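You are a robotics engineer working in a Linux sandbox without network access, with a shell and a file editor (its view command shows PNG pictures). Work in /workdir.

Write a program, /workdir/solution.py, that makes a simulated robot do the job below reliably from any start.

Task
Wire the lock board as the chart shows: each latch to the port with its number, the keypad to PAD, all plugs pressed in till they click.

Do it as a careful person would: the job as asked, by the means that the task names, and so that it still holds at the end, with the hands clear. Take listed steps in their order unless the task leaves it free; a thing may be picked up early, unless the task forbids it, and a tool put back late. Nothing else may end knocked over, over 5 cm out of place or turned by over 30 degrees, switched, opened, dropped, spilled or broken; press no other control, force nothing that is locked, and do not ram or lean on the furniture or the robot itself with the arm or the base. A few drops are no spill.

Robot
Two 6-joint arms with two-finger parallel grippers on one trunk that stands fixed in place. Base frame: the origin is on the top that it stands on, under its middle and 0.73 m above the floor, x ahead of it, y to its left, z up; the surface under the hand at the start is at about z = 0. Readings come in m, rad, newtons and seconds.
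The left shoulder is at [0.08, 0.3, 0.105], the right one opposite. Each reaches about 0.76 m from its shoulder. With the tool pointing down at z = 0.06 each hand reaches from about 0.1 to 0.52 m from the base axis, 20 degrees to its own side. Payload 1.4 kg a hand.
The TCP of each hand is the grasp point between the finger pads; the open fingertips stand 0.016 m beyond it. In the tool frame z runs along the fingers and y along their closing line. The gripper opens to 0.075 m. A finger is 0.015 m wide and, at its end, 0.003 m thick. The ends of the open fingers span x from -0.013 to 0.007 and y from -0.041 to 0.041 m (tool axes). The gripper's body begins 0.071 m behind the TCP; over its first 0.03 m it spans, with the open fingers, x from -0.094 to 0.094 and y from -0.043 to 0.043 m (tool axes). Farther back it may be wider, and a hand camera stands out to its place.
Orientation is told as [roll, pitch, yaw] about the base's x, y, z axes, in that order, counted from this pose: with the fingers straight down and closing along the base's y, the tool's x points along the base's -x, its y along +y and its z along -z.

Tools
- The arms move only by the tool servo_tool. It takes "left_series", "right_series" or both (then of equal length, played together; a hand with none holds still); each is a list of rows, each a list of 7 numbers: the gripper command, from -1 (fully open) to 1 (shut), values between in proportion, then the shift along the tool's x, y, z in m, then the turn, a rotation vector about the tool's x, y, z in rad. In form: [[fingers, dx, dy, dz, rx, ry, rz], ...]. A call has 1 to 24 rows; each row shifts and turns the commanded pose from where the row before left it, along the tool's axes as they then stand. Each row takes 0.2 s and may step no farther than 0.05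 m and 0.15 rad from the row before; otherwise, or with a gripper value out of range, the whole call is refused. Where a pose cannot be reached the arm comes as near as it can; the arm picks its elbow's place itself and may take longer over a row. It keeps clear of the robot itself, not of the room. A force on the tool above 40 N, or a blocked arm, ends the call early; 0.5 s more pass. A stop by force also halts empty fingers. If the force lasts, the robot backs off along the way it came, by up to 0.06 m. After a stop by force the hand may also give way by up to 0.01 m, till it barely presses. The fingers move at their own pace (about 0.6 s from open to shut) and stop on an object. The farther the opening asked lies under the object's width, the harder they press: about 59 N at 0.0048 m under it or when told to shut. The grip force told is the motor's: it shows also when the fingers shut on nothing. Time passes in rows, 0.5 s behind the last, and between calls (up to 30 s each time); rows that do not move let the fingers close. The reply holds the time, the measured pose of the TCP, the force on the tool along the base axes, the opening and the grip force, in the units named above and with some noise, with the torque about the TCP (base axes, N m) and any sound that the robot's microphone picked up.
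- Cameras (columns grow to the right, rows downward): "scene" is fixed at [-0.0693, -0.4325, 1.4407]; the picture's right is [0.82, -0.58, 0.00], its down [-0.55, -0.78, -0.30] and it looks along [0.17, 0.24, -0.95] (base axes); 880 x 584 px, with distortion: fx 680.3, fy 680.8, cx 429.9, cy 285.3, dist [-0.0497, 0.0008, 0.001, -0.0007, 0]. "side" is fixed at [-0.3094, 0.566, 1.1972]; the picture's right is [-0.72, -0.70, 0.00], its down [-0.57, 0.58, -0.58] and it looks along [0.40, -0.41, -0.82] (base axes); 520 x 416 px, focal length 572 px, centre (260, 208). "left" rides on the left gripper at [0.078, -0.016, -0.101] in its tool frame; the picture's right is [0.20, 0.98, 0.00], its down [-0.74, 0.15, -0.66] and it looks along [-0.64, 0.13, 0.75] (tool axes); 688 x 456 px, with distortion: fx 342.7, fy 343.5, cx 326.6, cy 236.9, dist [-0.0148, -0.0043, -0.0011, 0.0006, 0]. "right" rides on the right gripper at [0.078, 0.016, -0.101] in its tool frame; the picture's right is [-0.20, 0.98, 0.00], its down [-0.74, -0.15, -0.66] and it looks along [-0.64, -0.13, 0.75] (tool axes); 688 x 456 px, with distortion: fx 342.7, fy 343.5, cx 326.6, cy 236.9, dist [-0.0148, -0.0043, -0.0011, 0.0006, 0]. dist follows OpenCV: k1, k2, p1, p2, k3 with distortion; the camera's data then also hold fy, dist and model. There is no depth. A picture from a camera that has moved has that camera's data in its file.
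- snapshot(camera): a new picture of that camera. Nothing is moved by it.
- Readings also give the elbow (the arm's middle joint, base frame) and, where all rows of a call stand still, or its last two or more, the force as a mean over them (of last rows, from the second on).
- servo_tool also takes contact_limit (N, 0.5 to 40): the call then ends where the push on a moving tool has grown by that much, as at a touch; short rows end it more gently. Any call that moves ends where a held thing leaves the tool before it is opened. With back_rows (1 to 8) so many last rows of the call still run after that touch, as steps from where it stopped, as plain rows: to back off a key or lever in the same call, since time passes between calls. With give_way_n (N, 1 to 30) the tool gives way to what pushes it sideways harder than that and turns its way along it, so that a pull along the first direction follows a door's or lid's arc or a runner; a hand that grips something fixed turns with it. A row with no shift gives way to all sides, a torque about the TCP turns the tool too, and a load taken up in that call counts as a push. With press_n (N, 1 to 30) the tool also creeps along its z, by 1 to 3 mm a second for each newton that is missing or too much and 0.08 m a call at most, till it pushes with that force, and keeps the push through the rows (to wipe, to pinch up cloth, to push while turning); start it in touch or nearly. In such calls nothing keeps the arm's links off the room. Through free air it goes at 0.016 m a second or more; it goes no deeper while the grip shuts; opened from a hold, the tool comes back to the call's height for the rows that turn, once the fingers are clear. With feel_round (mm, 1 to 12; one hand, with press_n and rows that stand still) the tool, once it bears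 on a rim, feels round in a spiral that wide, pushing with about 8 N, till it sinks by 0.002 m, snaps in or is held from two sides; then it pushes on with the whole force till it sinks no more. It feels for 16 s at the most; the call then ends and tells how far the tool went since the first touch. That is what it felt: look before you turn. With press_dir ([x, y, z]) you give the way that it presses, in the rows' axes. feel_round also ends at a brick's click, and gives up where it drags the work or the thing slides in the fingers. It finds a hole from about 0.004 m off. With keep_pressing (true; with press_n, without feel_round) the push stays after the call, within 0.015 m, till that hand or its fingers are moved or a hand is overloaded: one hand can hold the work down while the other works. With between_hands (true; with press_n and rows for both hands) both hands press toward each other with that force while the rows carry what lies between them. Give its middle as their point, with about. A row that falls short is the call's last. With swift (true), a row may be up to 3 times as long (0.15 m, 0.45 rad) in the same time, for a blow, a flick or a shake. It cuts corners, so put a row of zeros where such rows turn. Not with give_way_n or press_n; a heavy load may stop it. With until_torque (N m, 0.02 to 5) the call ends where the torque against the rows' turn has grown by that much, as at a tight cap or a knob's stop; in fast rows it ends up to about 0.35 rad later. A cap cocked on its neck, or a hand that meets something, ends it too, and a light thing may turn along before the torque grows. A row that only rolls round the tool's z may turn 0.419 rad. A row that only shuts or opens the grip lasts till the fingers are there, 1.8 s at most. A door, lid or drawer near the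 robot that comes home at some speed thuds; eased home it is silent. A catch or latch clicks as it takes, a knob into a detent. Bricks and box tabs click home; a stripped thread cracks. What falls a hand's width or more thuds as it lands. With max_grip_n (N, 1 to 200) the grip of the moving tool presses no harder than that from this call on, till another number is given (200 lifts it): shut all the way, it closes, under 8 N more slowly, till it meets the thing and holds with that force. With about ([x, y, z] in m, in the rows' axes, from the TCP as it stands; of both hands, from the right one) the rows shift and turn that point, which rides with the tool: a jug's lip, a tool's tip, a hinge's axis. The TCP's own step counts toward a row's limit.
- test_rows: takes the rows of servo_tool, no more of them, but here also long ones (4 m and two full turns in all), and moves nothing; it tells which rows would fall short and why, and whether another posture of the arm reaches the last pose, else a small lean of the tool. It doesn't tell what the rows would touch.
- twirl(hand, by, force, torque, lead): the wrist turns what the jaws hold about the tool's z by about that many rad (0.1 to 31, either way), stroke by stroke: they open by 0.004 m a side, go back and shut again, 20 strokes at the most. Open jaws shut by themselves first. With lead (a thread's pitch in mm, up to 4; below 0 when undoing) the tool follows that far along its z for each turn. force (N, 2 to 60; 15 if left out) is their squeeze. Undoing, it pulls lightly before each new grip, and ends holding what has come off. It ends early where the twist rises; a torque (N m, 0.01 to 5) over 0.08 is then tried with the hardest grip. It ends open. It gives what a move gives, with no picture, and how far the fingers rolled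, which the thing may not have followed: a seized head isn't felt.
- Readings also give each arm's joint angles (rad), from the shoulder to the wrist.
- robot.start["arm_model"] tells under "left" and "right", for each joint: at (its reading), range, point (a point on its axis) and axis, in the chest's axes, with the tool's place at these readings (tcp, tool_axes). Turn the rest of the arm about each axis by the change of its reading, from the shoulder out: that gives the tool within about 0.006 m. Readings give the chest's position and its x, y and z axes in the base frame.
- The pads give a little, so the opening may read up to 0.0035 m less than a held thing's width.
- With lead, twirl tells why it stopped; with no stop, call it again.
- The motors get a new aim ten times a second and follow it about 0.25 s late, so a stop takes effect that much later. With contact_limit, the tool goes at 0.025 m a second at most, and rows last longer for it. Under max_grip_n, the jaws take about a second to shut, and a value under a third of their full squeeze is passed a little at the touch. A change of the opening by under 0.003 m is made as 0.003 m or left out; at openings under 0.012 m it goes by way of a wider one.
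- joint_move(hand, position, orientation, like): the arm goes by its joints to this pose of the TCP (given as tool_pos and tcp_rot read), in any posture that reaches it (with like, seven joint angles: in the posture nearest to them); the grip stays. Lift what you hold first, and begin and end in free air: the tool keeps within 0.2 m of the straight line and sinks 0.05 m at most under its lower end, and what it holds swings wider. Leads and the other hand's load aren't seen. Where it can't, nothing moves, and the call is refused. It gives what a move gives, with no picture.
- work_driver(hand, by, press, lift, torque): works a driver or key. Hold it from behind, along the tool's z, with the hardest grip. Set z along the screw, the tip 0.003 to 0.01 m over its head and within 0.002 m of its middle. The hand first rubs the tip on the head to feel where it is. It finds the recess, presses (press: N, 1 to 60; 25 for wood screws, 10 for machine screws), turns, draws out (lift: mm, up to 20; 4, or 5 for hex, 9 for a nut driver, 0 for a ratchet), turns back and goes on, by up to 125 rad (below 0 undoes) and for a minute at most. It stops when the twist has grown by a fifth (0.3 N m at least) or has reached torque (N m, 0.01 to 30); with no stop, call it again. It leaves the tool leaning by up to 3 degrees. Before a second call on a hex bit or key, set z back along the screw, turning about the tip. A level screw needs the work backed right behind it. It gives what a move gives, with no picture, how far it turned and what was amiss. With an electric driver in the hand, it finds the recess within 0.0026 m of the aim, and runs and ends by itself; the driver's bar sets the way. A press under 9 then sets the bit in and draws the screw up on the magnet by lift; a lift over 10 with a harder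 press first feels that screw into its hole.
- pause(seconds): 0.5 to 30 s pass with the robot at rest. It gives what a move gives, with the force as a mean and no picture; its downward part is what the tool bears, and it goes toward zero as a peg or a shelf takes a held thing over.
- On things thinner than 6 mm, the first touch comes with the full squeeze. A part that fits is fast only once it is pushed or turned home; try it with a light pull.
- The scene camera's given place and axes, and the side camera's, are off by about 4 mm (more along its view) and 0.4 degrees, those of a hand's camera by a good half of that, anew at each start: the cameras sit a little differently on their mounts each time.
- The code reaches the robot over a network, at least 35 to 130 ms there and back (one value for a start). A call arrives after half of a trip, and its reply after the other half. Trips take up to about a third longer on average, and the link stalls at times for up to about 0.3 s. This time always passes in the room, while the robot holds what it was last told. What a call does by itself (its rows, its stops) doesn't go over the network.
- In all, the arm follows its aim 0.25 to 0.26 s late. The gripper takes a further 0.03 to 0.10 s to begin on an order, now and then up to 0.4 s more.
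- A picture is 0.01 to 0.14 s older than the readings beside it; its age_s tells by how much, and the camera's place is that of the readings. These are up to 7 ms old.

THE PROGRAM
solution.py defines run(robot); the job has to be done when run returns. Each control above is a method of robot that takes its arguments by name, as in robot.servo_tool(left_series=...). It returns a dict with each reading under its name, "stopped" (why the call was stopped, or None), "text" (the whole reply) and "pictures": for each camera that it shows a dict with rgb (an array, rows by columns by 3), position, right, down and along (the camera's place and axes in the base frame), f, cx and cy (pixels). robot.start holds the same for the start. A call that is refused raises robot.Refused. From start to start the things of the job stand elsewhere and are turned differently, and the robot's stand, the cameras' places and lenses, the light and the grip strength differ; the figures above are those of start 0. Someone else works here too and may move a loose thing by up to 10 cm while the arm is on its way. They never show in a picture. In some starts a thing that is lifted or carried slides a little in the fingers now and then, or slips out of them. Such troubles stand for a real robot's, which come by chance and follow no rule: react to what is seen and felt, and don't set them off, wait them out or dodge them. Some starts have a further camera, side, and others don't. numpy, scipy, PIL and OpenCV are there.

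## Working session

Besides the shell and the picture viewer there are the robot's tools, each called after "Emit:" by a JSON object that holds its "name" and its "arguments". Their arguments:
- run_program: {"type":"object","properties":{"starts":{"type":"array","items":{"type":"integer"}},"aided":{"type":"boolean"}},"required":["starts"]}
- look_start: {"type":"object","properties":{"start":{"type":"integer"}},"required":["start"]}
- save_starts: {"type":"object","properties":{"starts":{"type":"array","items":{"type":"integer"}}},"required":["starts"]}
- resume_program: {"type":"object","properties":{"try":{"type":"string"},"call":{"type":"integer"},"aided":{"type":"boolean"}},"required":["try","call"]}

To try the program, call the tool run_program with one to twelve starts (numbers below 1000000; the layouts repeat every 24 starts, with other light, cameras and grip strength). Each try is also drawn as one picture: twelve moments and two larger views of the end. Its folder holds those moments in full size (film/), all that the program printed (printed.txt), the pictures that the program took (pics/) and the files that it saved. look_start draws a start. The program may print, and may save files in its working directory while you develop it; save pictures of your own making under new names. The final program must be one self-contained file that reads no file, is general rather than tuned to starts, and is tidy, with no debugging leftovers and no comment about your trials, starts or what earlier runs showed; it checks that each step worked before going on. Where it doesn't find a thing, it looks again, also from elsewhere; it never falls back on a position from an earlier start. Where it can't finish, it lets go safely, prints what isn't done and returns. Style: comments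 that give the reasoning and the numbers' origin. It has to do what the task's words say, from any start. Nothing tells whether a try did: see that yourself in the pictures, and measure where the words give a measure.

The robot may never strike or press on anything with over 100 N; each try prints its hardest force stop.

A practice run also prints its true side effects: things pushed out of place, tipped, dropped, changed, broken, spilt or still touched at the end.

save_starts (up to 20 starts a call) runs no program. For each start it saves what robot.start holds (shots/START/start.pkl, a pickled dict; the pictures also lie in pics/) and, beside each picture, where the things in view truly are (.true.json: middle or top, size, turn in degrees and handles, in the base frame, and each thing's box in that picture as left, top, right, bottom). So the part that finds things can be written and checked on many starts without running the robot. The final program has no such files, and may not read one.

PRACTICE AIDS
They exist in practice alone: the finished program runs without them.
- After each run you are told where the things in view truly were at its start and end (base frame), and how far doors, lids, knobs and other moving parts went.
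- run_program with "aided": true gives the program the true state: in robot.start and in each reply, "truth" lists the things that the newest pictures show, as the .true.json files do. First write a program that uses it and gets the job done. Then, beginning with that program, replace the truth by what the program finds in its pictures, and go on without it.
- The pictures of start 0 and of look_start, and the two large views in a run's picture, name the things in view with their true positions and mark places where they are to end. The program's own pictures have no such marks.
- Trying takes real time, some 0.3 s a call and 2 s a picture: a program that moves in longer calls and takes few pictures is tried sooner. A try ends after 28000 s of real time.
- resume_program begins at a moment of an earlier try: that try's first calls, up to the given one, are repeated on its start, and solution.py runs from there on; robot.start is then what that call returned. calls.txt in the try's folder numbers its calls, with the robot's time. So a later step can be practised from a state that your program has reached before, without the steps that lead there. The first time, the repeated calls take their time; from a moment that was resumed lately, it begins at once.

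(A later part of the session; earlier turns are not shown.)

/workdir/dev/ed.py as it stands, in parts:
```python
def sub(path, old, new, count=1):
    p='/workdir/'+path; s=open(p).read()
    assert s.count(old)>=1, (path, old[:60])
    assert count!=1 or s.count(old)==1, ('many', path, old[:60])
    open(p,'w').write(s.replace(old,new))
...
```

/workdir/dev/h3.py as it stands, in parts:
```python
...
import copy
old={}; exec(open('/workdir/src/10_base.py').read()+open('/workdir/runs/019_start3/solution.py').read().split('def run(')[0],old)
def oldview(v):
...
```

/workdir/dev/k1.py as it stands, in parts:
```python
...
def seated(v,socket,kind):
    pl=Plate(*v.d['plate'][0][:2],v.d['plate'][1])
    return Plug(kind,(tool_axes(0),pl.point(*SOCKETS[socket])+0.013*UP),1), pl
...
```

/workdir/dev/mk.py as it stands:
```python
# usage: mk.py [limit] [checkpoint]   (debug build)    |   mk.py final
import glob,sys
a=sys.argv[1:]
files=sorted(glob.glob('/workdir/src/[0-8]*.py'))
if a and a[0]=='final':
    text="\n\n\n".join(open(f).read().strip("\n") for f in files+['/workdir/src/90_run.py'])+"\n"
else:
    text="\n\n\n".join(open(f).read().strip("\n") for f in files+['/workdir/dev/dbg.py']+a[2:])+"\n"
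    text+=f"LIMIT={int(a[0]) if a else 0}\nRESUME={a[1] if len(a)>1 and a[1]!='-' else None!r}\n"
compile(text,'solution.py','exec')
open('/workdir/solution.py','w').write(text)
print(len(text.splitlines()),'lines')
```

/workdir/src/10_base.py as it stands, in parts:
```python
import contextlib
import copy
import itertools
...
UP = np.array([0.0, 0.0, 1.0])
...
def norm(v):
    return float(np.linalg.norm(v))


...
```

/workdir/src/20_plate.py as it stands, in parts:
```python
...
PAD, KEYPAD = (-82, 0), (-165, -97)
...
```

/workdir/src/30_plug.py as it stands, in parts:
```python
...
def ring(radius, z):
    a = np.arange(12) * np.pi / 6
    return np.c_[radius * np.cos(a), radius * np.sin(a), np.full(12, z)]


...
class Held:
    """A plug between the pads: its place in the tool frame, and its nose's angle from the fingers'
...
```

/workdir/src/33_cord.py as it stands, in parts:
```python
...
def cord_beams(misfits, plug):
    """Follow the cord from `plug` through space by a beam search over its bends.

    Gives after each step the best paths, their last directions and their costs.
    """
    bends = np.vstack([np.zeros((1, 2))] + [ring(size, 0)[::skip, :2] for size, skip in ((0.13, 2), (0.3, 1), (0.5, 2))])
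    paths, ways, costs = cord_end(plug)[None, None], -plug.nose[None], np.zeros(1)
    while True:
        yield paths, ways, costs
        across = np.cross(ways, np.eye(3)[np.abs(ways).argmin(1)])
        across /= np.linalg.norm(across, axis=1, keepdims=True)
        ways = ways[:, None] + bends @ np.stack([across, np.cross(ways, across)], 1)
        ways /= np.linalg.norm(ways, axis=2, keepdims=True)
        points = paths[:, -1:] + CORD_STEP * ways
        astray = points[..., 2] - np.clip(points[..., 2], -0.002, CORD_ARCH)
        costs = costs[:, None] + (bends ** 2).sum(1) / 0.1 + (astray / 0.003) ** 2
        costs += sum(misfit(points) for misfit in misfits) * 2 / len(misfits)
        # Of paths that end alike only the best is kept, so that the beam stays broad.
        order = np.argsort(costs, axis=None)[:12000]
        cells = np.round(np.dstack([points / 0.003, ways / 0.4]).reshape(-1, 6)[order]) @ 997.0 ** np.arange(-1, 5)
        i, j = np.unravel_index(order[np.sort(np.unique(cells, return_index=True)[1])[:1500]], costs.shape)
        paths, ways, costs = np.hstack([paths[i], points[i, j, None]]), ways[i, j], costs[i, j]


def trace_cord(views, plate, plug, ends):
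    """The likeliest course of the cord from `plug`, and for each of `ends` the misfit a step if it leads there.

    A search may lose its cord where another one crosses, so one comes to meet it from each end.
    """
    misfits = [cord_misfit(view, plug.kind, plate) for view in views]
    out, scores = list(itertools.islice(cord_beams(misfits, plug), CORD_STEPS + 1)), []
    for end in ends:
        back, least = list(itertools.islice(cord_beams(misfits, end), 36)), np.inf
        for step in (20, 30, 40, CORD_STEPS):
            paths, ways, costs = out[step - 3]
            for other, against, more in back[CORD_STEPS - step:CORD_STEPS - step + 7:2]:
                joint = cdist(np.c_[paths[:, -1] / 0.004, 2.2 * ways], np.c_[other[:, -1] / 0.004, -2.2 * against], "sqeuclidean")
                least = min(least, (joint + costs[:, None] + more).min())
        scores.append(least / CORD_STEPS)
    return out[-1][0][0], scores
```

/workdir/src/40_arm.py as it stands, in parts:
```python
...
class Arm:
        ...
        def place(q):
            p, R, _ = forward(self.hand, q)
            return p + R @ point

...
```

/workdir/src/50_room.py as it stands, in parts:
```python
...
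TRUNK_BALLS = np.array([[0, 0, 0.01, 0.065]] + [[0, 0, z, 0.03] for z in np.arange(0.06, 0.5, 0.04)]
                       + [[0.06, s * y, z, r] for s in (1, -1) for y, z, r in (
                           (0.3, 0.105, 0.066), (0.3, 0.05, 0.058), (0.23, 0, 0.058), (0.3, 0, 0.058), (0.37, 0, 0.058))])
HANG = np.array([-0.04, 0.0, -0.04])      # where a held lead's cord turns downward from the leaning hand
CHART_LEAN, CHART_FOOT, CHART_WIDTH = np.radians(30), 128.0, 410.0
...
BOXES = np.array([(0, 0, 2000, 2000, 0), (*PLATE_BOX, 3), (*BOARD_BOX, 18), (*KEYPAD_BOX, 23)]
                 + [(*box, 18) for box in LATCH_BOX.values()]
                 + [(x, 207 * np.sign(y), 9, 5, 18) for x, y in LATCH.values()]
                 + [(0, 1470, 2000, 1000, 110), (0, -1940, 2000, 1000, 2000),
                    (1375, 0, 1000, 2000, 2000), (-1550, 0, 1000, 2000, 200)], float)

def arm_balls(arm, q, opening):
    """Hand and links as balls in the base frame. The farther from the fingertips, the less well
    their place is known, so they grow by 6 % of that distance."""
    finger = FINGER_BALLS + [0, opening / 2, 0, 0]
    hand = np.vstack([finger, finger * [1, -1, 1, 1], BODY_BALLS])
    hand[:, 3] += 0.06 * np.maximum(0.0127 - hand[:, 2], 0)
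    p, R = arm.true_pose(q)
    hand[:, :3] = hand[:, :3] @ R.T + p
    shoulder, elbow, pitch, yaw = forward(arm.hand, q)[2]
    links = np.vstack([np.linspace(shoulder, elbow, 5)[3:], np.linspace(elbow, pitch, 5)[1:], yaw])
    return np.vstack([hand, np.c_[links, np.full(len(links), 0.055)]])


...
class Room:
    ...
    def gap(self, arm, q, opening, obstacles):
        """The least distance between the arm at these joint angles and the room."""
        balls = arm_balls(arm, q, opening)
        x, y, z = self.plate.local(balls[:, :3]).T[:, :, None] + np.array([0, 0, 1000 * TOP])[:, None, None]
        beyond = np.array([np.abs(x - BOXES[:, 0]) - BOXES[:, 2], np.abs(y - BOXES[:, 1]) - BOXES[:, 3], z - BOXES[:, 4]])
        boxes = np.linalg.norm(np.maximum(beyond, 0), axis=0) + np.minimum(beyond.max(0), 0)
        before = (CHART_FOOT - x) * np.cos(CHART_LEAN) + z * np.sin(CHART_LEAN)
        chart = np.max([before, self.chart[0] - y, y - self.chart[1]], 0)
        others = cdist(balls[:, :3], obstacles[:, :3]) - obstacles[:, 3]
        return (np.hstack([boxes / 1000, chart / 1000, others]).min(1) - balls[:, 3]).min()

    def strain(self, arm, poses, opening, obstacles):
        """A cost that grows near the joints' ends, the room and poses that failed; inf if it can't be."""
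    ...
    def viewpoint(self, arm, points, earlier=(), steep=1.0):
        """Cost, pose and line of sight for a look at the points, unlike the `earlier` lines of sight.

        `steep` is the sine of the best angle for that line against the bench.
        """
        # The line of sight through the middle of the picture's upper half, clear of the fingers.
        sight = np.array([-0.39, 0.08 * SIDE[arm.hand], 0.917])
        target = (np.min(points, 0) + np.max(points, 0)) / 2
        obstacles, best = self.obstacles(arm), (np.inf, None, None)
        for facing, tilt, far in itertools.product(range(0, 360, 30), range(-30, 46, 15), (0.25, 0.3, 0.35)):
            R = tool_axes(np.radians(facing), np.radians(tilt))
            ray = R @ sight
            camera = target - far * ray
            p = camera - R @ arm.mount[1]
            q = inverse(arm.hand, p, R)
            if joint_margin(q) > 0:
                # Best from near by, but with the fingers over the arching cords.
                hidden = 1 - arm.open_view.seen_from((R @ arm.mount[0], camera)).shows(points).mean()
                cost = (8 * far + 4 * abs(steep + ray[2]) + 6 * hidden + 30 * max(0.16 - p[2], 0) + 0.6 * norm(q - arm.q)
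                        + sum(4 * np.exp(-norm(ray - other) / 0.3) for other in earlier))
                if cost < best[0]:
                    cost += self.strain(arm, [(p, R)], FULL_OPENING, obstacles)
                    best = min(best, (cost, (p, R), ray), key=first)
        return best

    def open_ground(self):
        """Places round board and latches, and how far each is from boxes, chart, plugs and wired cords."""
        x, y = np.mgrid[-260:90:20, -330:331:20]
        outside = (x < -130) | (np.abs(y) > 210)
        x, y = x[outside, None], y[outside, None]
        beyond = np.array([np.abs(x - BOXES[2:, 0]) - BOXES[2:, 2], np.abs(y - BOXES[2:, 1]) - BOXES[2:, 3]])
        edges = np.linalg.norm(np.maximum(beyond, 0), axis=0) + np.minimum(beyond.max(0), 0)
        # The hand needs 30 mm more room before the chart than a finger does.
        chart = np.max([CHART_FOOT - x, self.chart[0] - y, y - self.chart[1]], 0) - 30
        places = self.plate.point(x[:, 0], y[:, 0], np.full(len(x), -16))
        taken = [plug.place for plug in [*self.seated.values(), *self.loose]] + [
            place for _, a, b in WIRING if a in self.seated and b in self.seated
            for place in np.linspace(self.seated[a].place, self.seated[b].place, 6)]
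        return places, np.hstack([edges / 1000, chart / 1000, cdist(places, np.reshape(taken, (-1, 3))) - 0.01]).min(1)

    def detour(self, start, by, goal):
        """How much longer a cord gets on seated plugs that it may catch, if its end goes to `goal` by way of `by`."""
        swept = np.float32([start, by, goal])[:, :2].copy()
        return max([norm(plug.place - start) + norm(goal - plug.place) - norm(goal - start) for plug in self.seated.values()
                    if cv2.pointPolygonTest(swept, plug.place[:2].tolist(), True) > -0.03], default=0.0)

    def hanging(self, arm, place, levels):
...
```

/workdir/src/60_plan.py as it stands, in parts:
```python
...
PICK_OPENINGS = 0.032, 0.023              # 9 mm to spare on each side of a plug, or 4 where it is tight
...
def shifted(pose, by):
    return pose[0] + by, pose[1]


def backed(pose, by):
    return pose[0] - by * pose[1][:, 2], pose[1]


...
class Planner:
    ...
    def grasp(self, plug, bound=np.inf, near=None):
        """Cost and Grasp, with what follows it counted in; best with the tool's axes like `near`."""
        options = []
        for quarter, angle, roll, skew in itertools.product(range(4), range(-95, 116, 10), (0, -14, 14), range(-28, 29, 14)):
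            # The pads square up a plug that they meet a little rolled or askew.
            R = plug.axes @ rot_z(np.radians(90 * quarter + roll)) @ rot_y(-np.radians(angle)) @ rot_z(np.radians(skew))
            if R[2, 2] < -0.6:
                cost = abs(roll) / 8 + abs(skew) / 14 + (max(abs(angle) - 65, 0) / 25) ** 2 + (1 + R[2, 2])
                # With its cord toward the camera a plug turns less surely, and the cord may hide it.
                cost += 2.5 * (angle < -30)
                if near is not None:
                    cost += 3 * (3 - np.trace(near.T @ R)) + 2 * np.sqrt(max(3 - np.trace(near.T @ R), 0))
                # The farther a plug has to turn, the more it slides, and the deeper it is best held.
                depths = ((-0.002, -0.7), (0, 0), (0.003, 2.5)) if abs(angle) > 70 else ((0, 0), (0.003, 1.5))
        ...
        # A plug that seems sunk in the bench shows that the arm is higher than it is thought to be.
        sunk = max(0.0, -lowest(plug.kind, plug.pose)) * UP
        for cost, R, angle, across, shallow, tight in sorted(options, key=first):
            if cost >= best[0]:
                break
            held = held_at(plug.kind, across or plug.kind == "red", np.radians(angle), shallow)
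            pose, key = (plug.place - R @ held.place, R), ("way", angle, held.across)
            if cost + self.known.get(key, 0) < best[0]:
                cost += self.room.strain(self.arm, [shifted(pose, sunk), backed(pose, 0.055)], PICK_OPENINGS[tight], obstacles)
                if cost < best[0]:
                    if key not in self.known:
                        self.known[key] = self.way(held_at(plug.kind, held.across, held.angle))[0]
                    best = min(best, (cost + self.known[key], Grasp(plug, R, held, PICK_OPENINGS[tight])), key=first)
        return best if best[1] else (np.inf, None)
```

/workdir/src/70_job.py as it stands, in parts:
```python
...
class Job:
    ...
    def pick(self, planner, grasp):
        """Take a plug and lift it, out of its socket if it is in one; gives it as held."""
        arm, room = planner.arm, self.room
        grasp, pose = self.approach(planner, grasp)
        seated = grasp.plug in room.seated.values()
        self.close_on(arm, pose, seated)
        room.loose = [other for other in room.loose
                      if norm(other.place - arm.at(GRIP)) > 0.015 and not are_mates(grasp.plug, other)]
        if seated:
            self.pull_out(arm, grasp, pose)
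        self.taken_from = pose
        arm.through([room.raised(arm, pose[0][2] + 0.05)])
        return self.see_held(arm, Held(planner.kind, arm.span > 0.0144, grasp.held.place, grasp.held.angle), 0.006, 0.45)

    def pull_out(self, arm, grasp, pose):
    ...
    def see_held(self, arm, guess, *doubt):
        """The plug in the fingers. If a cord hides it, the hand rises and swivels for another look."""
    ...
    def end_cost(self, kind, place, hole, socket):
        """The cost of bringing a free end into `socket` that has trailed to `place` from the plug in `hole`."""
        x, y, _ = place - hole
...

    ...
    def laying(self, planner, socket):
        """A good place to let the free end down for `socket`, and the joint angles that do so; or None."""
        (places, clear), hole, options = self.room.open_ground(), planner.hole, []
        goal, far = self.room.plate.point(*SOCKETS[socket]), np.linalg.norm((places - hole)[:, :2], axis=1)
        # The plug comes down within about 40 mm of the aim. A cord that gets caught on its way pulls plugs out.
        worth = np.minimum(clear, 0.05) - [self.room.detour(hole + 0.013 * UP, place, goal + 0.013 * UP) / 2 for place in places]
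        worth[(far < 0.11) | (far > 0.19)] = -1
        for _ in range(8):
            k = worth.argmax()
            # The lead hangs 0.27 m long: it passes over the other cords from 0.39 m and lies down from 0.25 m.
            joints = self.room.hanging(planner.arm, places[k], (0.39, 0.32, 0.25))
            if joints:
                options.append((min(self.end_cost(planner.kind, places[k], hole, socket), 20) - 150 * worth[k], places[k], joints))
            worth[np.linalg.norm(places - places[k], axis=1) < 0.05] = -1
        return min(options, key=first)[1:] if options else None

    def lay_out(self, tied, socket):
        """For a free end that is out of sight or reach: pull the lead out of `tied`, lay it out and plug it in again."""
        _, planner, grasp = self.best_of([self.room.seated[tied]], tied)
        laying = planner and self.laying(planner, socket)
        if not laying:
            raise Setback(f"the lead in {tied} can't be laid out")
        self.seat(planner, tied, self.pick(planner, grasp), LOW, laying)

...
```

```bash
cd /workdir/dev; cat > e.py <<'E'
from ed import *
B='src/10_base.py'
sub(B,'import contextlib\n','''"""Wire the lock board: each latch to the port with its number, the keypad to PAD.

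The scene camera finds the plate and the loose leads. All that needs millimetres is done by the
hands' own cameras: the plate's print tells each arm where it truly is, and a plug's outline
tells how it lies on the bench or sits in the fingers. For each of the fourteen plugs a hand

  1. takes it: a spare lead's first plug, or the second one, found by following the cord;
  2. turns it upright in its fingers against the side of a box;
  3. stands it beside its socket, then in the socket's mouth, and pushes till it clicks.

A step that fails raises a Setback; the hand lets go, looks again and tries anew. At the end
all plugs are looked at, and those that a cord has drawn up or out are put home again.
Lengths are in m and forces in N, unless a comment says otherwise.
"""

import contextlib
''')
C='src/33_cord.py'
sub(C,'''    bends = np.vstack([np.zeros((1, 2))] + [ring(size, 0)[::skip, :2] for size, skip in ((0.13, 2), (0.3, 1), (0.5, 2))])
''','''    bends = np.vstack([np.zeros(3), ring(0.13, 0)[::2], ring(0.3, 0), ring(0.5, 0)[::2]])[:, :2]
''')
sub(C,'''                joint = cdist(np.c_[paths[:, -1] / 0.004, 2.2 * ways], np.c_[other[:, -1] / 0.004, -2.2 * against], "sqeuclidean")
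''','''                joint = cdist(np.c_[paths[:, -1] / 0.004, 2.2 * ways],
                              np.c_[other[:, -1] / 0.004, -2.2 * against], "sqeuclidean")
''')
R='src/50_room.py'
sub(R,'''                       + [[0.06, s * y, z, r] for s in (1, -1) for y, z, r in (
                           (0.3, 0.105, 0.066), (0.3, 0.05, 0.058), (0.23, 0, 0.058), (0.3, 0, 0.058), (0.37, 0, 0.058))])
''','''                       + [[0.06, s * y, 0, 0.058] for s in (1, -1) for y in (0.23, 0.3, 0.37)]
                       + [[0.06, s * 0.3, z, r] for s in (1, -1) for z, r in ((0.05, 0.058), (0.105, 0.066))])
''')
sub(R,'''def arm_balls(arm, q, opening):''','''def box_distance(*beyond):
    """The distance from boxes, negative within, given by how much each half size is exceeded."""
    return np.linalg.norm(np.maximum(beyond, 0), axis=0) + np.minimum(np.max(beyond, 0), 0)


def arm_balls(arm, q, opening):''')
sub(R,'''        beyond = np.array([np.abs(x - BOXES[:, 0]) - BOXES[:, 2], np.abs(y - BOXES[:, 1]) - BOXES[:, 3], z - BOXES[:, 4]])
        boxes = np.linalg.norm(np.maximum(beyond, 0), axis=0) + np.minimum(beyond.max(0), 0)
''','''        middle_x, middle_y, half_x, half_y, top = BOXES.T
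        boxes = box_distance(np.abs(x - middle_x) - half_x, np.abs(y - middle_y) - half_y, z - top)
''')
sub(R,'''        beyond = np.array([np.abs(x - BOXES[2:, 0]) - BOXES[2:, 2], np.abs(y - BOXES[2:, 1]) - BOXES[2:, 3]])
        edges = np.linalg.norm(np.maximum(beyond, 0), axis=0) + np.minimum(beyond.max(0), 0)
''','''        middle_x, middle_y, half_x, half_y, _ = BOXES[2:].T
        edges = box_distance(np.abs(x - middle_x) - half_x, np.abs(y - middle_y) - half_y)
''')
sub(R,'''                cost = (8 * far + 4 * abs(steep + ray[2]) + 6 * hidden + 30 * max(0.16 - p[2], 0) + 0.6 * norm(q - arm.q)
                        + sum(4 * np.exp(-norm(ray - other) / 0.3) for other in earlier))
''','''                cost = (8 * far + 4 * abs(steep + ray[2]) + 6 * hidden + 30 * max(0.16 - p[2], 0)
                        + 0.6 * norm(q - arm.q) + sum(4 * np.exp(-norm(ray - other) / 0.3) for other in earlier))
''')
sub(R,'''        return max([norm(plug.place - start) + norm(goal - plug.place) - norm(goal - start) for plug in self.seated.values()
                    if cv2.pointPolygonTest(swept, plug.place[:2].tolist(), True) > -0.03], default=0.0)
''','''        caught = [plug.place for plug in self.seated.values()
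                  if cv2.pointPolygonTest(swept, plug.place[:2].tolist(), True) > -0.03]
        return max([norm(place - start) + norm(goal - place) - norm(goal - start) for place in caught], default=0.0)
''')
P='src/60_plan.py'
sub(P,'''        for quarter, angle, roll, skew in itertools.product(range(4), range(-95, 116, 10), (0, -14, 14), range(-28, 29, 14)):
''','''        for quarter, angle, roll, skew in itertools.product(range(4), range(-95, 116, 10), (0, -14, 14),
                                                            range(-28, 29, 14)):
''')
sub(P,'''                cost += self.room.strain(self.arm, [shifted(pose, sunk), backed(pose, 0.055)], PICK_OPENINGS[tight], obstacles)
''','''                poses = [shifted(pose, sunk), backed(pose, 0.055)]
                cost += self.room.strain(self.arm, poses, PICK_OPENINGS[tight], obstacles)
''')
J='src/70_job.py'
sub(J,'''        return self.see_held(arm, Held(planner.kind, arm.span > 0.0144, grasp.held.place, grasp.held.angle), 0.006, 0.45)
''','''        guess = Held(planner.kind, arm.span > 0.0144, grasp.held.place, grasp.held.angle)
        return self.see_held(arm, guess, 0.006, 0.45)
''')
sub(J,'''        worth = np.minimum(clear, 0.05) - [self.room.detour(hole + 0.013 * UP, place, goal + 0.013 * UP) / 2 for place in places]
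''','''        detours = np.array([self.room.detour(hole + 0.013 * UP, place, goal + 0.013 * UP) for place in places])
        worth = np.minimum(clear, 0.05) - detours / 2
''')
sub(J,'''                options.append((min(self.end_cost(planner.kind, places[k], hole, socket), 20) - 150 * worth[k], places[k], joints))
''','''                cost = min(self.end_cost(planner.kind, places[k], hole, socket), 20) - 150 * worth[k]
                options.append((cost, places[k], joints))
''')
sub(J,'''        """For a free end that is out of sight or reach: pull the lead out of `tied`, lay it out and plug it in again."""''',
'''        """For a free end out of sight or reach: pull the lead out of `tied`, lay it out and plug it in again."""''')
E
python3 e.py; cd ..; awk 'length>120 {print FILENAME":"FNR": "length}' src/*.py; python3 dev/mk.py 0 -; python3 dev/lint.py
```

```text
2406 lines
```

Emit:
{"name": "run_program", "arguments": {"starts": [92,70,72,73,74,77,78,79,80,83,88,90], "aided": true}}

```text
start 92: the program ran to its end; ended at 1237 s after 859 calls; force stops 0; side effects: none; picture: runs/043_start92/film.png
truly, at the start (base frame, m): red lead middle [0.153, 0.327, 0.003]; red plug middle [0.149, 0.23, 0.007], turned 12.0 degrees; red lead middle [0.23, -0.425, 0.003]; red plug middle [0.253, -0.331, 0.007], turned -180.0 degrees; red plug middle [0.206, -0.331, 0.007], turned 180.0 degrees; red lead middle [0.275, 0.352, 0.003]; red plug middle [0.289, 0.256, 0.007], turned 22.0 degrees; red plug middle [0.333, 0.275, 0.007], turned 22.0 degrees; red lead middle [0.296, -0.415, 0.003]; red plug middle [0.336, -0.327, 0.007], turned 170.0 degrees; red plug middle [0.288, -0.319, 0.007], turned 170.0 degrees; red lead middle [0.478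, 0.37, 0.003]; red plug middle [0.432, 0.284, 0.007], turned -14.0 degrees; red plug middle [0.479, 0.273, 0.007], turned -14.0 degrees; red lead middle [0.505, -0.447, 0.004]; red plug middle [0.532, -0.355, 0.007], turned 178.0 degrees
truly, at the end (base frame, m): red lead middle [0.368, 0.022, 0.057]; red plug middle [0.31, 0.104, 0.032], turned -77.0 degrees; red plug middle [0.409, -0.073, 0.035], turned 135.0 degrees; red lead middle [0.412, -0.15, 0.049]; red plug middle [0.39, -0.195, 0.031], turned -134.0 degrees; red plug middle [0.45, -0.073, 0.032], turned 15.0 degrees; red lead middle [0.387, 0.08, 0.045]; red plug middle [0.39, 0.105, 0.031], turned -60.0 degrees; red plug middle [0.366, -0.017, 0.032], turned -77.0 degrees; red lead middle [0.421, -0.126, 0.036]; red plug middle [0.47, -0.195, 0.031], turned -134.0 degrees; red plug middle [0.408, -0.017, 0.031], turned -105.0 degrees; red lead middle [0.495, 0.035, 0.065]; red plug middle [0.47, 0.105, 0.032], turned -75.0 degrees; red plug middle [0.451, -0.017, 0.032], turned -16.0 degrees; red lead middle [0.347, -0.15, 0.043]
Setback: the fingers hold no plug by its body
Setback: the plug does not click into PAD
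seated 14 t 1237.2 wall 2184

start 70: the program ran to its end; ended at 1459 s after 781 calls; force stops 1, the hardest at 40 N; side effects: none; picture: runs/043_start70/film.png
truly, at the start (base frame, m): red lead middle [0.186, 0.664, 0.003]; red plug middle [0.195, 0.567, 0.007], turned 19.0 degrees; red plug middle [0.24, 0.583, 0.007], turned 19.0 degrees; red lead middle [0.119, -0.058, 0.003]; red plug middle [0.157, 0.031, 0.007], turned 171.0 degrees; red plug middle [0.109, 0.039, 0.007], turned 171.0 degrees; red lead middle [0.304, 0.624, 0.003]; red plug middle [0.284, 0.529, 0.007], turned 2.0 degrees; red plug middle [0.332, 0.531, 0.007], turned 2.0 degrees; red lead middle [0.247, -0.112, 0.003]; red plug middle [0.314, -0.041, 0.007], turned 152.0 degrees; red plug middle [0.272, -0.018, 0.007], turned 151.0 degrees; red lead middle [0.449, 0.66, 0.003]; red plug middle [0.394, 0.58, 0.007], turned -20.0 degrees; red plug middle [0.439, 0.564, 0.007], turned -20.0 degrees; red lead middle [0.374, -0.107, 0.003]
truly, at the end (base frame, m): red lead middle [0.186, 0.664, 0.003]; red plug middle [0.195, 0.567, 0.007], turned 19.0 degrees; red plug middle [0.24, 0.583, 0.007], turned 19.0 degrees; red lead middle [0.376, 0.167, 0.068]; red plug middle [0.39, 0.105, 0.032], turned 165.0 degrees; red plug middle [0.45, 0.227, 0.031], turned 166.0 degrees; red lead middle [0.304, 0.624, 0.003]; red plug middle [0.284, 0.529, 0.007], turned 2.0 degrees; red plug middle [0.332, 0.531, 0.007], turned 2.0 degrees; red lead middle [0.298, 0.044, 0.023]; red plug middle [0.31, 0.106, 0.032], turned 46.0 degrees; red plug middle [0.181, -0.013, 0.008], turned -93.0 degrees; red lead middle [0.449, 0.66, 0.003]; red plug middle [0.394, 0.58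, 0.007], turned -20.0 degrees; red plug middle [0.439, 0.564, 0.007], turned -20.0 degrees; red lead middle [0.43, 0.176, 0.043]
Setback: the plug is no longer where it was
Setback: the fingers hold no plug by its body
Setback: the fingers hold no plug by its body
Setback: the fingers hold no plug by its body
Setback: the fingers hold no plug by its body
Setback: the left arm was stopped: stopped in row 1 (left hand): the force on the tool passed its limit at 40 N (the readings are from after the stop); the commanded pose is now the measured one
seated 7 t 1459.2 wall 2373

start 72: the program ran to its end; ended at 1824 s after 1106 calls; force stops 2, the hardest at 40 N; side effects: lock plug4a is still touched; lock red lead0 is still touched; lock red lead4 is still touched; picture: runs/043_start72/film.png
truly, at the start (base frame, m): red lead middle [0.175, 0.276, 0.003]; red plug middle [0.132, 0.189, 0.007], turned -13.0 degrees; red plug middle [0.179, 0.179, 0.007], turned -13.0 degrees; red lead middle [0.272, -0.47, 0.004]; red plug middle [0.254, -0.377, 0.007], turned -152.0 degrees; red plug middle [0.209, -0.394, 0.007], turned -154.0 degrees; red lead middle [0.336, 0.357, 0.003]; red plug middle [0.286, 0.274, 0.007], turned -17.0 degrees; red plug middle [0.332, 0.26, 0.007], turned -17.0 degrees; red lead middle [0.321, -0.431, 0.003]; red plug middle [0.343, -0.338, 0.007], turned 178.0 degrees; red plug middle [0.297, -0.337, 0.007], turned -172.0 degrees; red lead middle [0.525, 0.354, 0.003]; red plug middle [0.461, 0.281, 0.007], turned -27.0 degrees; red plug middle [0.504, 0.259, 0.007], turned -27.0 degrees; red lead middle [0.418, -0.45, 0.003]
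truly, at the end (base frame, m): red lead middle [0.382, -0.051, 0.074]; red plug middle [0.408, -0.04, 0.034], turned -59.0 degrees; red plug middle [0.357, 0.049, 0.014], turned -82.0 degrees; red lead middle [0.358, -0.139, 0.044]; red plug middle [0.31, -0.195, 0.031], turned -119.0 degrees; red plug middle [0.366, -0.073, 0.031], turned -16.0 degrees; red lead middle [0.435, 0.035, 0.062]; red plug middle [0.45, -0.017, 0.031], turned -105.0 degrees; red plug middle [0.47, 0.105, 0.031], turned -60.0 degrees; red lead middle [0.438, -0.146, 0.098]; red plug middle [0.39, -0.195, 0.031], turned -135.0 degrees; red plug middle [0.45, -0.073, 0.031], turned -119.0 degrees; red lead middle [0.403, -0.024, 0.084]; red plug middle [0.408, -0.085, 0.099], turned 118.0 degrees; red plug middle [0.332, 0.002, 0.026], turned 177.0 degrees; red lead middle [0.467, -0.1, 0.06]
Setback: the fingers hold no plug by its body
Setback: the plug does not click into port 5
The plug has come out of latch 5
Setback: the plug is no longer where it was
Setback: the plug is no longer where it was
Setback: the plug is no longer where it was
Setback: the plug is no longer where it was
Setback: the plug is no longer where it was
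Setback: the plug is no longer where it was
Setback: the plug is no longer where it was
Setback: the plug is no longer where it was
Setback: the plug is no longer where it was
Setback: the plug is no longer where it was
Setback: the plug is no longer where it was
The plug has come out of latch 3
The plug has come out of port 3
Setback: the left arm was stopped: stopped in row 4 (left hand): the force on the tool passed its limit at 40 N (the readings are from after the stop); the commanded pose is now the measured one
seated 10 t 1823.8 wall 2905

start 73: the program ran to its end; ended at 1607 s after 951 calls; force stops 1, the hardest at 40 N; side effects: lock plug5a is still touched; lock red lead2 is still touched; lock red lead5 is still touched; picture: runs/043_start73/film.png
truly, at the start (base frame, m): red lead middle [0.154, 0.64, 0.003]; red plug middle [0.174, 0.545, 0.007], turned 26.0 degrees; red plug middle [0.217, 0.567, 0.007], turned 26.0 degrees; red lead middle [0.118, -0.085, 0.003]; red plug middle [0.173, -0.017, 0.007], turned 157.0 degrees; red plug middle [0.129, 0.002, 0.007], turned 157.0 degrees; red lead middle [0.292, 0.674, 0.003]; red plug middle [0.276, 0.578, 0.007], turned 5.0 degrees; red plug middle [0.324, 0.582, 0.007], turned 5.0 degrees; red lead middle [0.322, -0.115, 0.003]; red plug middle [0.29, -0.023, 0.007], turned -175.0 degrees; red lead middle [0.494, 0.614, 0.003]; red plug middle [0.461, 0.522, 0.007], turned -5.0 degrees; red plug middle [0.509, 0.518, 0.007], turned -5.0 degrees; red lead middle [0.419, -0.153, 0.003]; red plug middle [0.463, -0.067, 0.007], turned 167.0 degrees
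truly, at the end (base frame, m): red lead middle [0.435, 0.34, 0.089]; red plug middle [0.45, 0.283, 0.031], turned -30.0 degrees; red plug middle [0.47, 0.404, 0.032], turned -30.0 degrees; red lead middle [0.397, 0.147, 0.089]; red plug middle [0.39, 0.105, 0.031], turned 180.0 degrees; red plug middle [0.45, 0.227, 0.031], turned -150.0 degrees; red lead middle [0.347, 0.137, 0.075]; red plug middle [0.31, 0.105, 0.031], turned 166.0 degrees; red plug middle [0.366, 0.227, 0.031], turned -76.0 degrees; red lead middle [0.481, 0.209, 0.071]; red plug middle [0.47, 0.106, 0.032], turned -151.0 degrees; red plug middle [0.409, 0.283, 0.032], turned -149.0 degrees; red lead middle [0.344, 0.348, 0.085]; red plug middle [0.366, 0.283, 0.031], turned 74.0 degrees; red plug middle [0.39, 0.405, 0.031], turned -45.0 degrees; red lead middle [0.262, 0.128, 0.022]
Setback: the fingers hold no plug by its body
Setback: the plug is no longer where it was
Setback: the plug is no longer where it was
Setback: no red lead is in reach for latch 5
Setback: no red lead is in reach for latch 5
Setback: the fingers hold no plug by its body
Setback: the plug is no longer where it was
Setback: the plug is no longer where it was
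Setback: the plug can't be taken as it lies
Setback: the plug is no longer where it was
Setback: the plug is no longer where it was
Setback: the plug is no longer where it was
Setback: the plug is no longer where it was
Setback: no red lead is in reach for latch 5
Setback: the plug is no longer where it was
Setback: the plug is no longer where it was
seated 12 t 1607.1 wall 2435

start 74: the program ran to its end; ended at 1235 s after 849 calls; force stops 1, the hardest at 40 N; side effects: none; picture: runs/043_start74/film.png
truly, at the start (base frame, m): red lead middle [0.166, 0.566, 0.003]; red plug middle [0.101, 0.494, 0.007], turned -28.0 degrees; red plug middle [0.144, 0.471, 0.007], turned -28.0 degrees; red lead middle [0.111, -0.022, 0.003]; red plug middle [0.146, 0.068, 0.007], turned 173.0 degrees; red plug middle [0.098, 0.074, 0.007], turned 173.0 degrees; red lead middle [0.303, 0.652, 0.003]; red plug middle [0.306, 0.555, 0.007], turned 16.0 degrees; red plug middle [0.352, 0.568, 0.007], turned 16.0 degrees; red lead middle [0.314, -0.167, 0.004]; red plug middle [0.331, -0.068, 0.007], turned -177.0 degrees; red plug middle [0.277, -0.079, 0.007], turned -174.0 degrees; red lead middle [0.483, 0.641, 0.003]; red plug middle [0.438, 0.555, 0.007], turned -14.0 degrees; red plug middle [0.485, 0.544, 0.007], turned -14.0 degrees; red lead middle [0.493, -0.138, 0.003]
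truly, at the end (base frame, m): red lead middle [0.379, 0.344, 0.107]; red plug middle [0.366, 0.283, 0.031], turned -60.0 degrees; red plug middle [0.39, 0.405, 0.031], turned -45.0 degrees; red lead middle [0.419, 0.176, 0.034]; red plug middle [0.47, 0.105, 0.031], turned 120.0 degrees; red plug middle [0.408, 0.283, 0.031], turned -46.0 degrees; red lead middle [0.488, 0.344, 0.044]; red plug middle [0.47, 0.405, 0.032], turned -30.0 degrees; red plug middle [0.45, 0.282, 0.032], turned 59.0 degrees; red lead middle [0.362, 0.155, 0.044]; red plug middle [0.31, 0.105, 0.032], turned -74.0 degrees; red plug middle [0.366, 0.227, 0.031], turned -45.0 degrees; red lead middle [0.375, 0.327, 0.085]; red plug middle [0.31, 0.405, 0.031], turned -31.0 degrees; red plug middle [0.407, 0.227, 0.032], turned 178.0 degrees; red lead middle [0.438, 0.194, 0.034]
Setback: the plug can't be pushed in as it is held
Setback: the plug does not click into port 4
seated 14 t 1235.0 wall 2241

start 77: the program ran to its end; ended at 1681 s after 1052 calls; force stops 0; side effects: none; picture: runs/043_start77/film.png
truly, at the start (base frame, m): red lead middle [0.144, 0.603, 0.003]; red plug middle [0.151, 0.506, 0.007], turned 18.0 degrees; red plug middle [0.196, 0.521, 0.007], turned 18.0 degrees; red lead middle [0.222, -0.15, 0.004]; red plug middle [0.261, -0.062, 0.007], turned 170.0 degrees; red plug middle [0.213, -0.052, 0.007], turned 170.0 degrees; red lead middle [0.281, 0.668, 0.003]; red plug middle [0.317, 0.578, 0.007], turned 36.0 degrees; red plug middle [0.356, 0.606, 0.007], turned 36.0 degrees; red lead middle [0.315, -0.156, 0.003]; red plug middle [0.353, -0.067, 0.007], turned 171.0 degrees; red plug middle [0.306, -0.059, 0.007], turned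 171.0 degrees; red lead middle [0.562, 0.63, 0.003]; red plug middle [0.499, 0.557, 0.007], turned -27.0 degrees; red plug middle [0.541, 0.535, 0.007], turned -27.0 degrees; red lead middle [0.478, -0.16, 0.003]
truly, at the end (base frame, m): red lead middle [0.354, 0.329, 0.049]; red plug middle [0.366, 0.283, 0.032], turned -16.0 degrees; red plug middle [0.39, 0.405, 0.031], turned 0.0 degrees; red lead middle [0.451, 0.151, 0.06]; red plug middle [0.45, 0.228, 0.032], turned 105.0 degrees; red plug middle [0.39, 0.105, 0.031], turned -180.0 degrees; red lead middle [0.498, 0.344, 0.077]; red plug middle [0.47, 0.405, 0.031], turned 0.0 degrees; red plug middle [0.45, 0.284, 0.032], turned 60.0 degrees; red lead middle [0.341, 0.172, 0.041]; red plug middle [0.366, 0.226, 0.032], turned -90.0 degrees; red plug middle [0.31, 0.105, 0.031], turned -76.0 degrees; red lead middle [0.343, 0.326, 0.039]; red plug middle [0.309, 0.405, 0.032], turned 15.0 degrees; red plug middle [0.408, 0.227, 0.031], turned 150.0 degrees; red lead middle [0.434, 0.174, 0.039]
The plug has come out of latch 6
Setback: the plug is no longer where it was
Setback: the fingers hold no plug by its body
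Setback: something holds the left hand back
Setback: the plug sits badly in the fingers
seated 14 t 1680.6 wall 2802

start 78: the program ran to its end; ended at 1546 s after 943 calls; force stops 1, the hardest at 40 N; side effects: none; picture: runs/043_start78/film.png
truly, at the start (base frame, m): red lead middle [0.167, 0.523, 0.003]; red plug middle [0.126, 0.435, 0.007], turned -11.0 degrees; red plug middle [0.173, 0.426, 0.007], turned -11.0 degrees; red lead middle [0.169, -0.103, 0.003]; red plug middle [0.166, -0.007, 0.007], turned -166.0 degrees; red plug middle [0.12, -0.018, 0.007], turned -164.0 degrees; red lead middle [0.297, 0.64, 0.003]; red plug middle [0.287, 0.543, 0.007], turned 8.0 degrees; red plug middle [0.334, 0.55, 0.007], turned 8.0 degrees; red lead middle [0.352, -0.13, 0.003]; red plug middle [0.36, -0.033, 0.007], turned -170.0 degrees; red plug middle [0.313, -0.041, 0.007], turned -170.0 degrees; red lead middle [0.402, 0.644, 0.003]; red plug middle [0.39, 0.547, 0.007], turned 7.0 degrees; red plug middle [0.438, 0.554, 0.007], turned 7.0 degrees; red lead middle [0.461, -0.152, 0.003]
truly, at the end (base frame, m): red lead middle [0.384, 0.42, 0.02]; red plug middle [0.39, 0.405, 0.031], turned 135.0 degrees; red plug middle [0.355, 0.497, 0.009], turned -95.0 degrees; red lead middle [0.443, 0.153, 0.103]; red plug middle [0.39, 0.105, 0.031], turned -165.0 degrees; red plug middle [0.45, 0.227, 0.031], turned -150.0 degrees; red lead middle [0.501, 0.341, 0.067]; red plug middle [0.47, 0.405, 0.032], turned -31.0 degrees; red plug middle [0.451, 0.283, 0.031], turned 30.0 degrees; red lead middle [0.44, 0.176, 0.045]; red plug middle [0.47, 0.105, 0.031], turned -60.0 degrees; red plug middle [0.408, 0.283, 0.031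], turned -45.0 degrees; red lead middle [0.403, 0.638, 0.003]; red plug middle [0.392, 0.538, 0.007], turned 9.0 degrees; red plug middle [0.439, 0.552, 0.007], turned 1.0 degrees; red lead middle [0.373, 0.161, 0.055]
Setback: the plug does not click into PAD
Setback: the fingers hold no plug by its body
Setback: the fingers hold no plug by its body
Setback: the fingers hold no plug by its body
Setback: the plug is no longer where it was
Setback: the plug is no longer where it was
Setback: the left arm does not reach
Setback: the fingers hold no plug by its body
Setback: the left arm was stopped: stopped in row 3 (left hand): the held thing left the tool; the commanded pose is now the measured one
seated 11 t 1546.0 wall 2542

start 79: the program ran to its end; ended at 1207 s after 908 calls; force stops 1, the hardest at 40 N; side effects: none; picture: runs/043_start79/film.png
truly, at the start (base frame, m): red lead middle [0.184, 0.565, 0.003]; red plug middle [0.11, 0.502, 0.007], turned -35.0 degrees; red plug middle [0.15, 0.474, 0.007], turned -35.0 degrees; red lead middle [0.202, -0.155, 0.003]; red plug middle [0.22, -0.06, 0.007], turned -177.0 degrees; red plug middle [0.172, -0.063, 0.007], turned -177.0 degrees; red lead middle [0.303, 0.667, 0.003]; red plug middle [0.299, 0.57, 0.007], turned 11.0 degrees; red plug middle [0.346, 0.58, 0.007], turned 11.0 degrees; red lead middle [0.336, -0.15, 0.003]; red plug middle [0.336, -0.053, 0.007], turned -166.0 degrees; red plug middle [0.289, -0.065, 0.007], turned -166.0 degrees; red lead middle [0.392, 0.668, 0.003]; red plug middle [0.398, 0.572, 0.007], turned 18.0 degrees; red plug middle [0.444, 0.586, 0.007], turned 18.0 degrees; red lead middle [0.404, -0.143, 0.003]
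truly, at the end (base frame, m): red lead middle [0.348, 0.357, 0.042]; red plug middle [0.367, 0.282, 0.032], turned -25.0 degrees; red plug middle [0.39, 0.405, 0.031], turned -15.0 degrees; red lead middle [0.349, 0.151, 0.11]; red plug middle [0.31, 0.105, 0.031], turned 180.0 degrees; red plug middle [0.366, 0.226, 0.032], turned -165.0 degrees; red lead middle [0.493, 0.339, 0.075]; red plug middle [0.47, 0.405, 0.032], turned -45.0 degrees; red plug middle [0.451, 0.284, 0.032], turned 60.0 degrees; red lead middle [0.476, 0.2, 0.054]; red plug middle [0.408, 0.282, 0.032], turned 121.0 degrees; red plug middle [0.47, 0.105, 0.031], turned -30.0 degrees; red lead middle [0.373, 0.323, 0.077]; red plug middle [0.31, 0.405, 0.031], turned -30.0 degrees; red plug middle [0.407, 0.227, 0.032], turned 179.0 degrees; red lead middle [0.456, 0.154, 0.07]
Setback: the plug can't be pushed in as it is held
Setback: the plug can't be pushed in as it is held
seated 14 t 1207.3 wall 2169

start 80: the program ran to its end; ended at 872 s after 628 calls; force stops 0; side effects: none; picture: runs/043_start80/film.png
truly, at the start (base frame, m): red lead middle [0.205, 0.653, 0.003]; red plug middle [0.166, 0.564, 0.007], turned -9.0 degrees; red plug middle [0.213, 0.556, 0.007], turned -9.0 degrees; red lead middle [0.223, -0.116, 0.003]; red plug middle [0.214, -0.02, 0.007], turned -160.0 degrees; red plug middle [0.168, -0.036, 0.007], turned -160.0 degrees; red lead middle [0.298, 0.655, 0.003]; red plug middle [0.293, 0.558, 0.007], turned 11.0 degrees; red plug middle [0.34, 0.567, 0.007], turned 11.0 degrees; red lead middle [0.344, -0.131, 0.003]; red plug middle [0.347, -0.034, 0.007], turned -167.0 degrees; red plug middle [0.3, -0.045, 0.007],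 turned -167.0 degrees; red lead middle [0.437, 0.632, 0.003]; red plug middle [0.382, 0.552, 0.007], turned -21.0 degrees; red plug middle [0.427, 0.535, 0.007], turned -21.0 degrees; red lead middle [0.424, -0.125, 0.003]
truly, at the end (base frame, m): red lead middle [0.398, 0.328, 0.102]; red plug middle [0.366, 0.283, 0.031], turned -30.0 degrees; red plug middle [0.39, 0.404, 0.032], turned -45.0 degrees; red lead middle [0.449, 0.15, 0.093]; red plug middle [0.39, 0.105, 0.031], turned -135.0 degrees; red plug middle [0.45, 0.227, 0.031], turned -150.0 degrees; red lead middle [0.483, 0.345, 0.112]; red plug middle [0.45, 0.283, 0.031], turned -30.0 degrees; red plug middle [0.47, 0.405, 0.032], turned -30.0 degrees; red lead middle [0.438, 0.215, 0.061]; red plug middle [0.47, 0.106, 0.032], turned -59.0 degrees; red plug middle [0.408, 0.283, 0.031], turned -60.0 degrees; red lead middle [0.391, 0.328, 0.094]; red plug middle [0.311, 0.405, 0.032], turned -30.0 degrees; red plug middle [0.408, 0.227, 0.031], turned -74.0 degrees; red lead middle [0.381, 0.136, 0.081]
Setback: the plug can't be taken as it lies
seated 14 t 871.8 wall 1486

start 83: the program ran to its end; ended at 1127 s after 772 calls; force stops 0; side effects: none; picture: runs/043_start83/film.png
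truly, at the start (base frame, m): red lead middle [0.199, 0.286, 0.003]; red plug middle [0.195, 0.189, 0.007], turned 12.0 degrees; red plug middle [0.242, 0.199, 0.007], turned 12.0 degrees; red lead middle [0.196, -0.475, 0.003]; red plug middle [0.202, -0.378, 0.007], turned -169.0 degrees; red plug middle [0.155, -0.387, 0.007], turned -168.0 degrees; red lead middle [0.332, 0.305, 0.003]; red plug middle [0.283, 0.221, 0.007], turned -17.0 degrees; red plug middle [0.329, 0.208, 0.007], turned -17.0 degrees; red lead middle [0.26, -0.462, 0.003]; red plug middle [0.291, -0.371, 0.007], turned 174.0 degrees; red plug middle [0.243, -0.365, 0.007], turned 174.0 degrees; red lead middle [0.49, 0.28, 0.003]; red plug middle [0.422, 0.212, 0.007], turned -31.0 degrees; red plug middle [0.463, 0.187, 0.007], turned -31.0 degrees; red lead middle [0.45, -0.461, 0.003]
truly, at the end (base frame, m): red lead middle [0.378, -0.039, 0.063]; red plug middle [0.408, -0.123, 0.032], turned 165.0 degrees; red plug middle [0.31, 0.055, 0.032], turned -78.0 degrees; red lead middle [0.351, -0.192, 0.04]; red plug middle [0.31, -0.245, 0.032], turned -149.0 degrees; red plug middle [0.366, -0.123, 0.032], turned 60.0 degrees; red lead middle [0.415, -0.008, 0.06]; red plug middle [0.366, -0.067, 0.031], turned 165.0 degrees; red plug middle [0.389, 0.055, 0.032], turned -76.0 degrees; red lead middle [0.415, -0.204, 0.061]; red plug middle [0.39, -0.245, 0.032], turned 28.0 degrees; red plug middle [0.45, -0.123, 0.031], turned -119.0 degrees; red lead middle [0.48, -0.021, 0.077]; red plug middle [0.47, 0.055, 0.031], turned -76.0 degrees; red plug middle [0.45, -0.067, 0.031], turned -1.0 degrees; red lead middle [0.458, -0.151, 0.069]
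Setback: the right arm was stopped: out of reach
Setback: the plug does not click into PAD
Setback: the plug can't be pushed in as it is held
seated 14 t 1126.6 wall 2086

start 88: the program ran to its end; ended at 1054 s after 737 calls; force stops 0; side effects: none; picture: runs/043_start88/film.png
truly, at the start (base frame, m): red lead middle [0.182, 0.388, 0.003]; red plug middle [0.17, 0.291, 0.007], turned 7.0 degrees; red plug middle [0.217, 0.297, 0.007], turned 7.0 degrees; red lead middle [0.178, -0.38, 0.003]; red plug middle [0.229, -0.298, 0.007], turned 162.0 degrees; red plug middle [0.183, -0.283, 0.007], turned 162.0 degrees; red lead middle [0.317, 0.368, 0.003]; red plug middle [0.294, 0.274, 0.007], turned 0.0 degrees; red plug middle [0.342, 0.274, 0.007], turned 0.0 degrees; red lead middle [0.273, -0.408, 0.004]; red plug middle [0.326, -0.326, 0.007], turned 164.0 degrees; red plug middle [0.28, -0.311, 0.007], turned 160.0 degrees; red lead middle [0.458, 0.379, 0.003]; red plug middle [0.408, 0.296, 0.007], turned -17.0 degrees; red plug middle [0.454, 0.282, 0.007], turned -17.0 degrees; red lead middle [0.411, -0.377, 0.003]
truly, at the end (base frame, m): red lead middle [0.373, 0.067, 0.072]; red plug middle [0.408, -0.023, 0.031], turned -180.0 degrees; red plug middle [0.31, 0.155, 0.031], turned -31.0 degrees; red lead middle [0.374, -0.099, 0.057]; red plug middle [0.31, -0.145, 0.031], turned -134.0 degrees; red plug middle [0.366, -0.023, 0.031], turned -17.0 degrees; red lead middle [0.411, 0.099, 0.058]; red plug middle [0.365, 0.033, 0.032], turned -166.0 degrees; red plug middle [0.39, 0.155, 0.031], turned -62.0 degrees; red lead middle [0.409, -0.115, 0.05]; red plug middle [0.45, -0.023, 0.032], turned -120.0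 degrees; red plug middle [0.39, -0.144, 0.032], turned -135.0 degrees; red lead middle [0.497, 0.08, 0.081]; red plug middle [0.45, 0.033, 0.031], turned -75.0 degrees; red plug middle [0.47, 0.155, 0.032], turned -61.0 degrees; red lead middle [0.462, -0.052, 0.084]
Setback: the fingers hold no plug by its body
seated 14 t 1054.2 wall 1901

start 90: the program ran to its end; ended at 1037 s after 696 calls; force stops 0; side effects: none; picture: runs/043_start90/film.png
truly, at the start (base frame, m): red lead middle [0.189, 0.42, 0.003]; red plug middle [0.157, 0.328, 0.007], turned -5.0 degrees; red plug middle [0.205, 0.324, 0.007], turned -5.0 degrees; red lead middle [0.241, -0.344, 0.004]; red plug middle [0.238, -0.247, 0.007], turned -165.0 degrees; red plug middle [0.192, -0.26, 0.007], turned -164.0 degrees; red lead middle [0.337, 0.422, 0.003]; red plug middle [0.302, 0.332, 0.007], turned -7.0 degrees; red plug middle [0.35, 0.326, 0.007], turned -7.0 degrees; red lead middle [0.33, -0.321, 0.003]; red plug middle [0.354, -0.228, 0.007], turned 180.0 degrees; red plug middle [0.306, -0.228, 0.007], turned 180.0 degrees; red lead middle [0.409, 0.471, 0.003]; red plug middle [0.412, 0.375, 0.007], turned 16.0 degrees; red plug middle [0.458, 0.388, 0.007], turned 16.0 degrees; red lead middle [0.398, -0.351, 0.003]
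truly, at the end (base frame, m): red lead middle [0.395, 0.123, 0.065]; red plug middle [0.408, 0.027, 0.031], turned -150.0 degrees; red plug middle [0.31, 0.205, 0.031], turned -47.0 degrees; red lead middle [0.365, -0.043, 0.04]; red plug middle [0.31, -0.095, 0.032], turned -118.0 degrees; red plug middle [0.365, 0.027, 0.031], turned 0.0 degrees; red lead middle [0.408, 0.104, 0.06]; red plug middle [0.366, 0.083, 0.031], turned -76.0 degrees; red plug middle [0.39, 0.204, 0.032], turned -45.0 degrees; red lead middle [0.447, -0.05, 0.05]; red plug middle [0.39, -0.095, 0.031], turned -132.0 degrees; red plug middle [0.45, 0.027, 0.031], turned 16.0 degrees; red lead middle [0.449, 0.106, 0.066]; red plug middle [0.47, 0.204, 0.032], turned -61.0 degrees; red plug middle [0.451, 0.083, 0.031], turned 0.0 degrees; red lead middle [0.454, 0.001, 0.063]
Setback: the plug does not click into port 5
seated 14 t 1037.3 wall 2042
```

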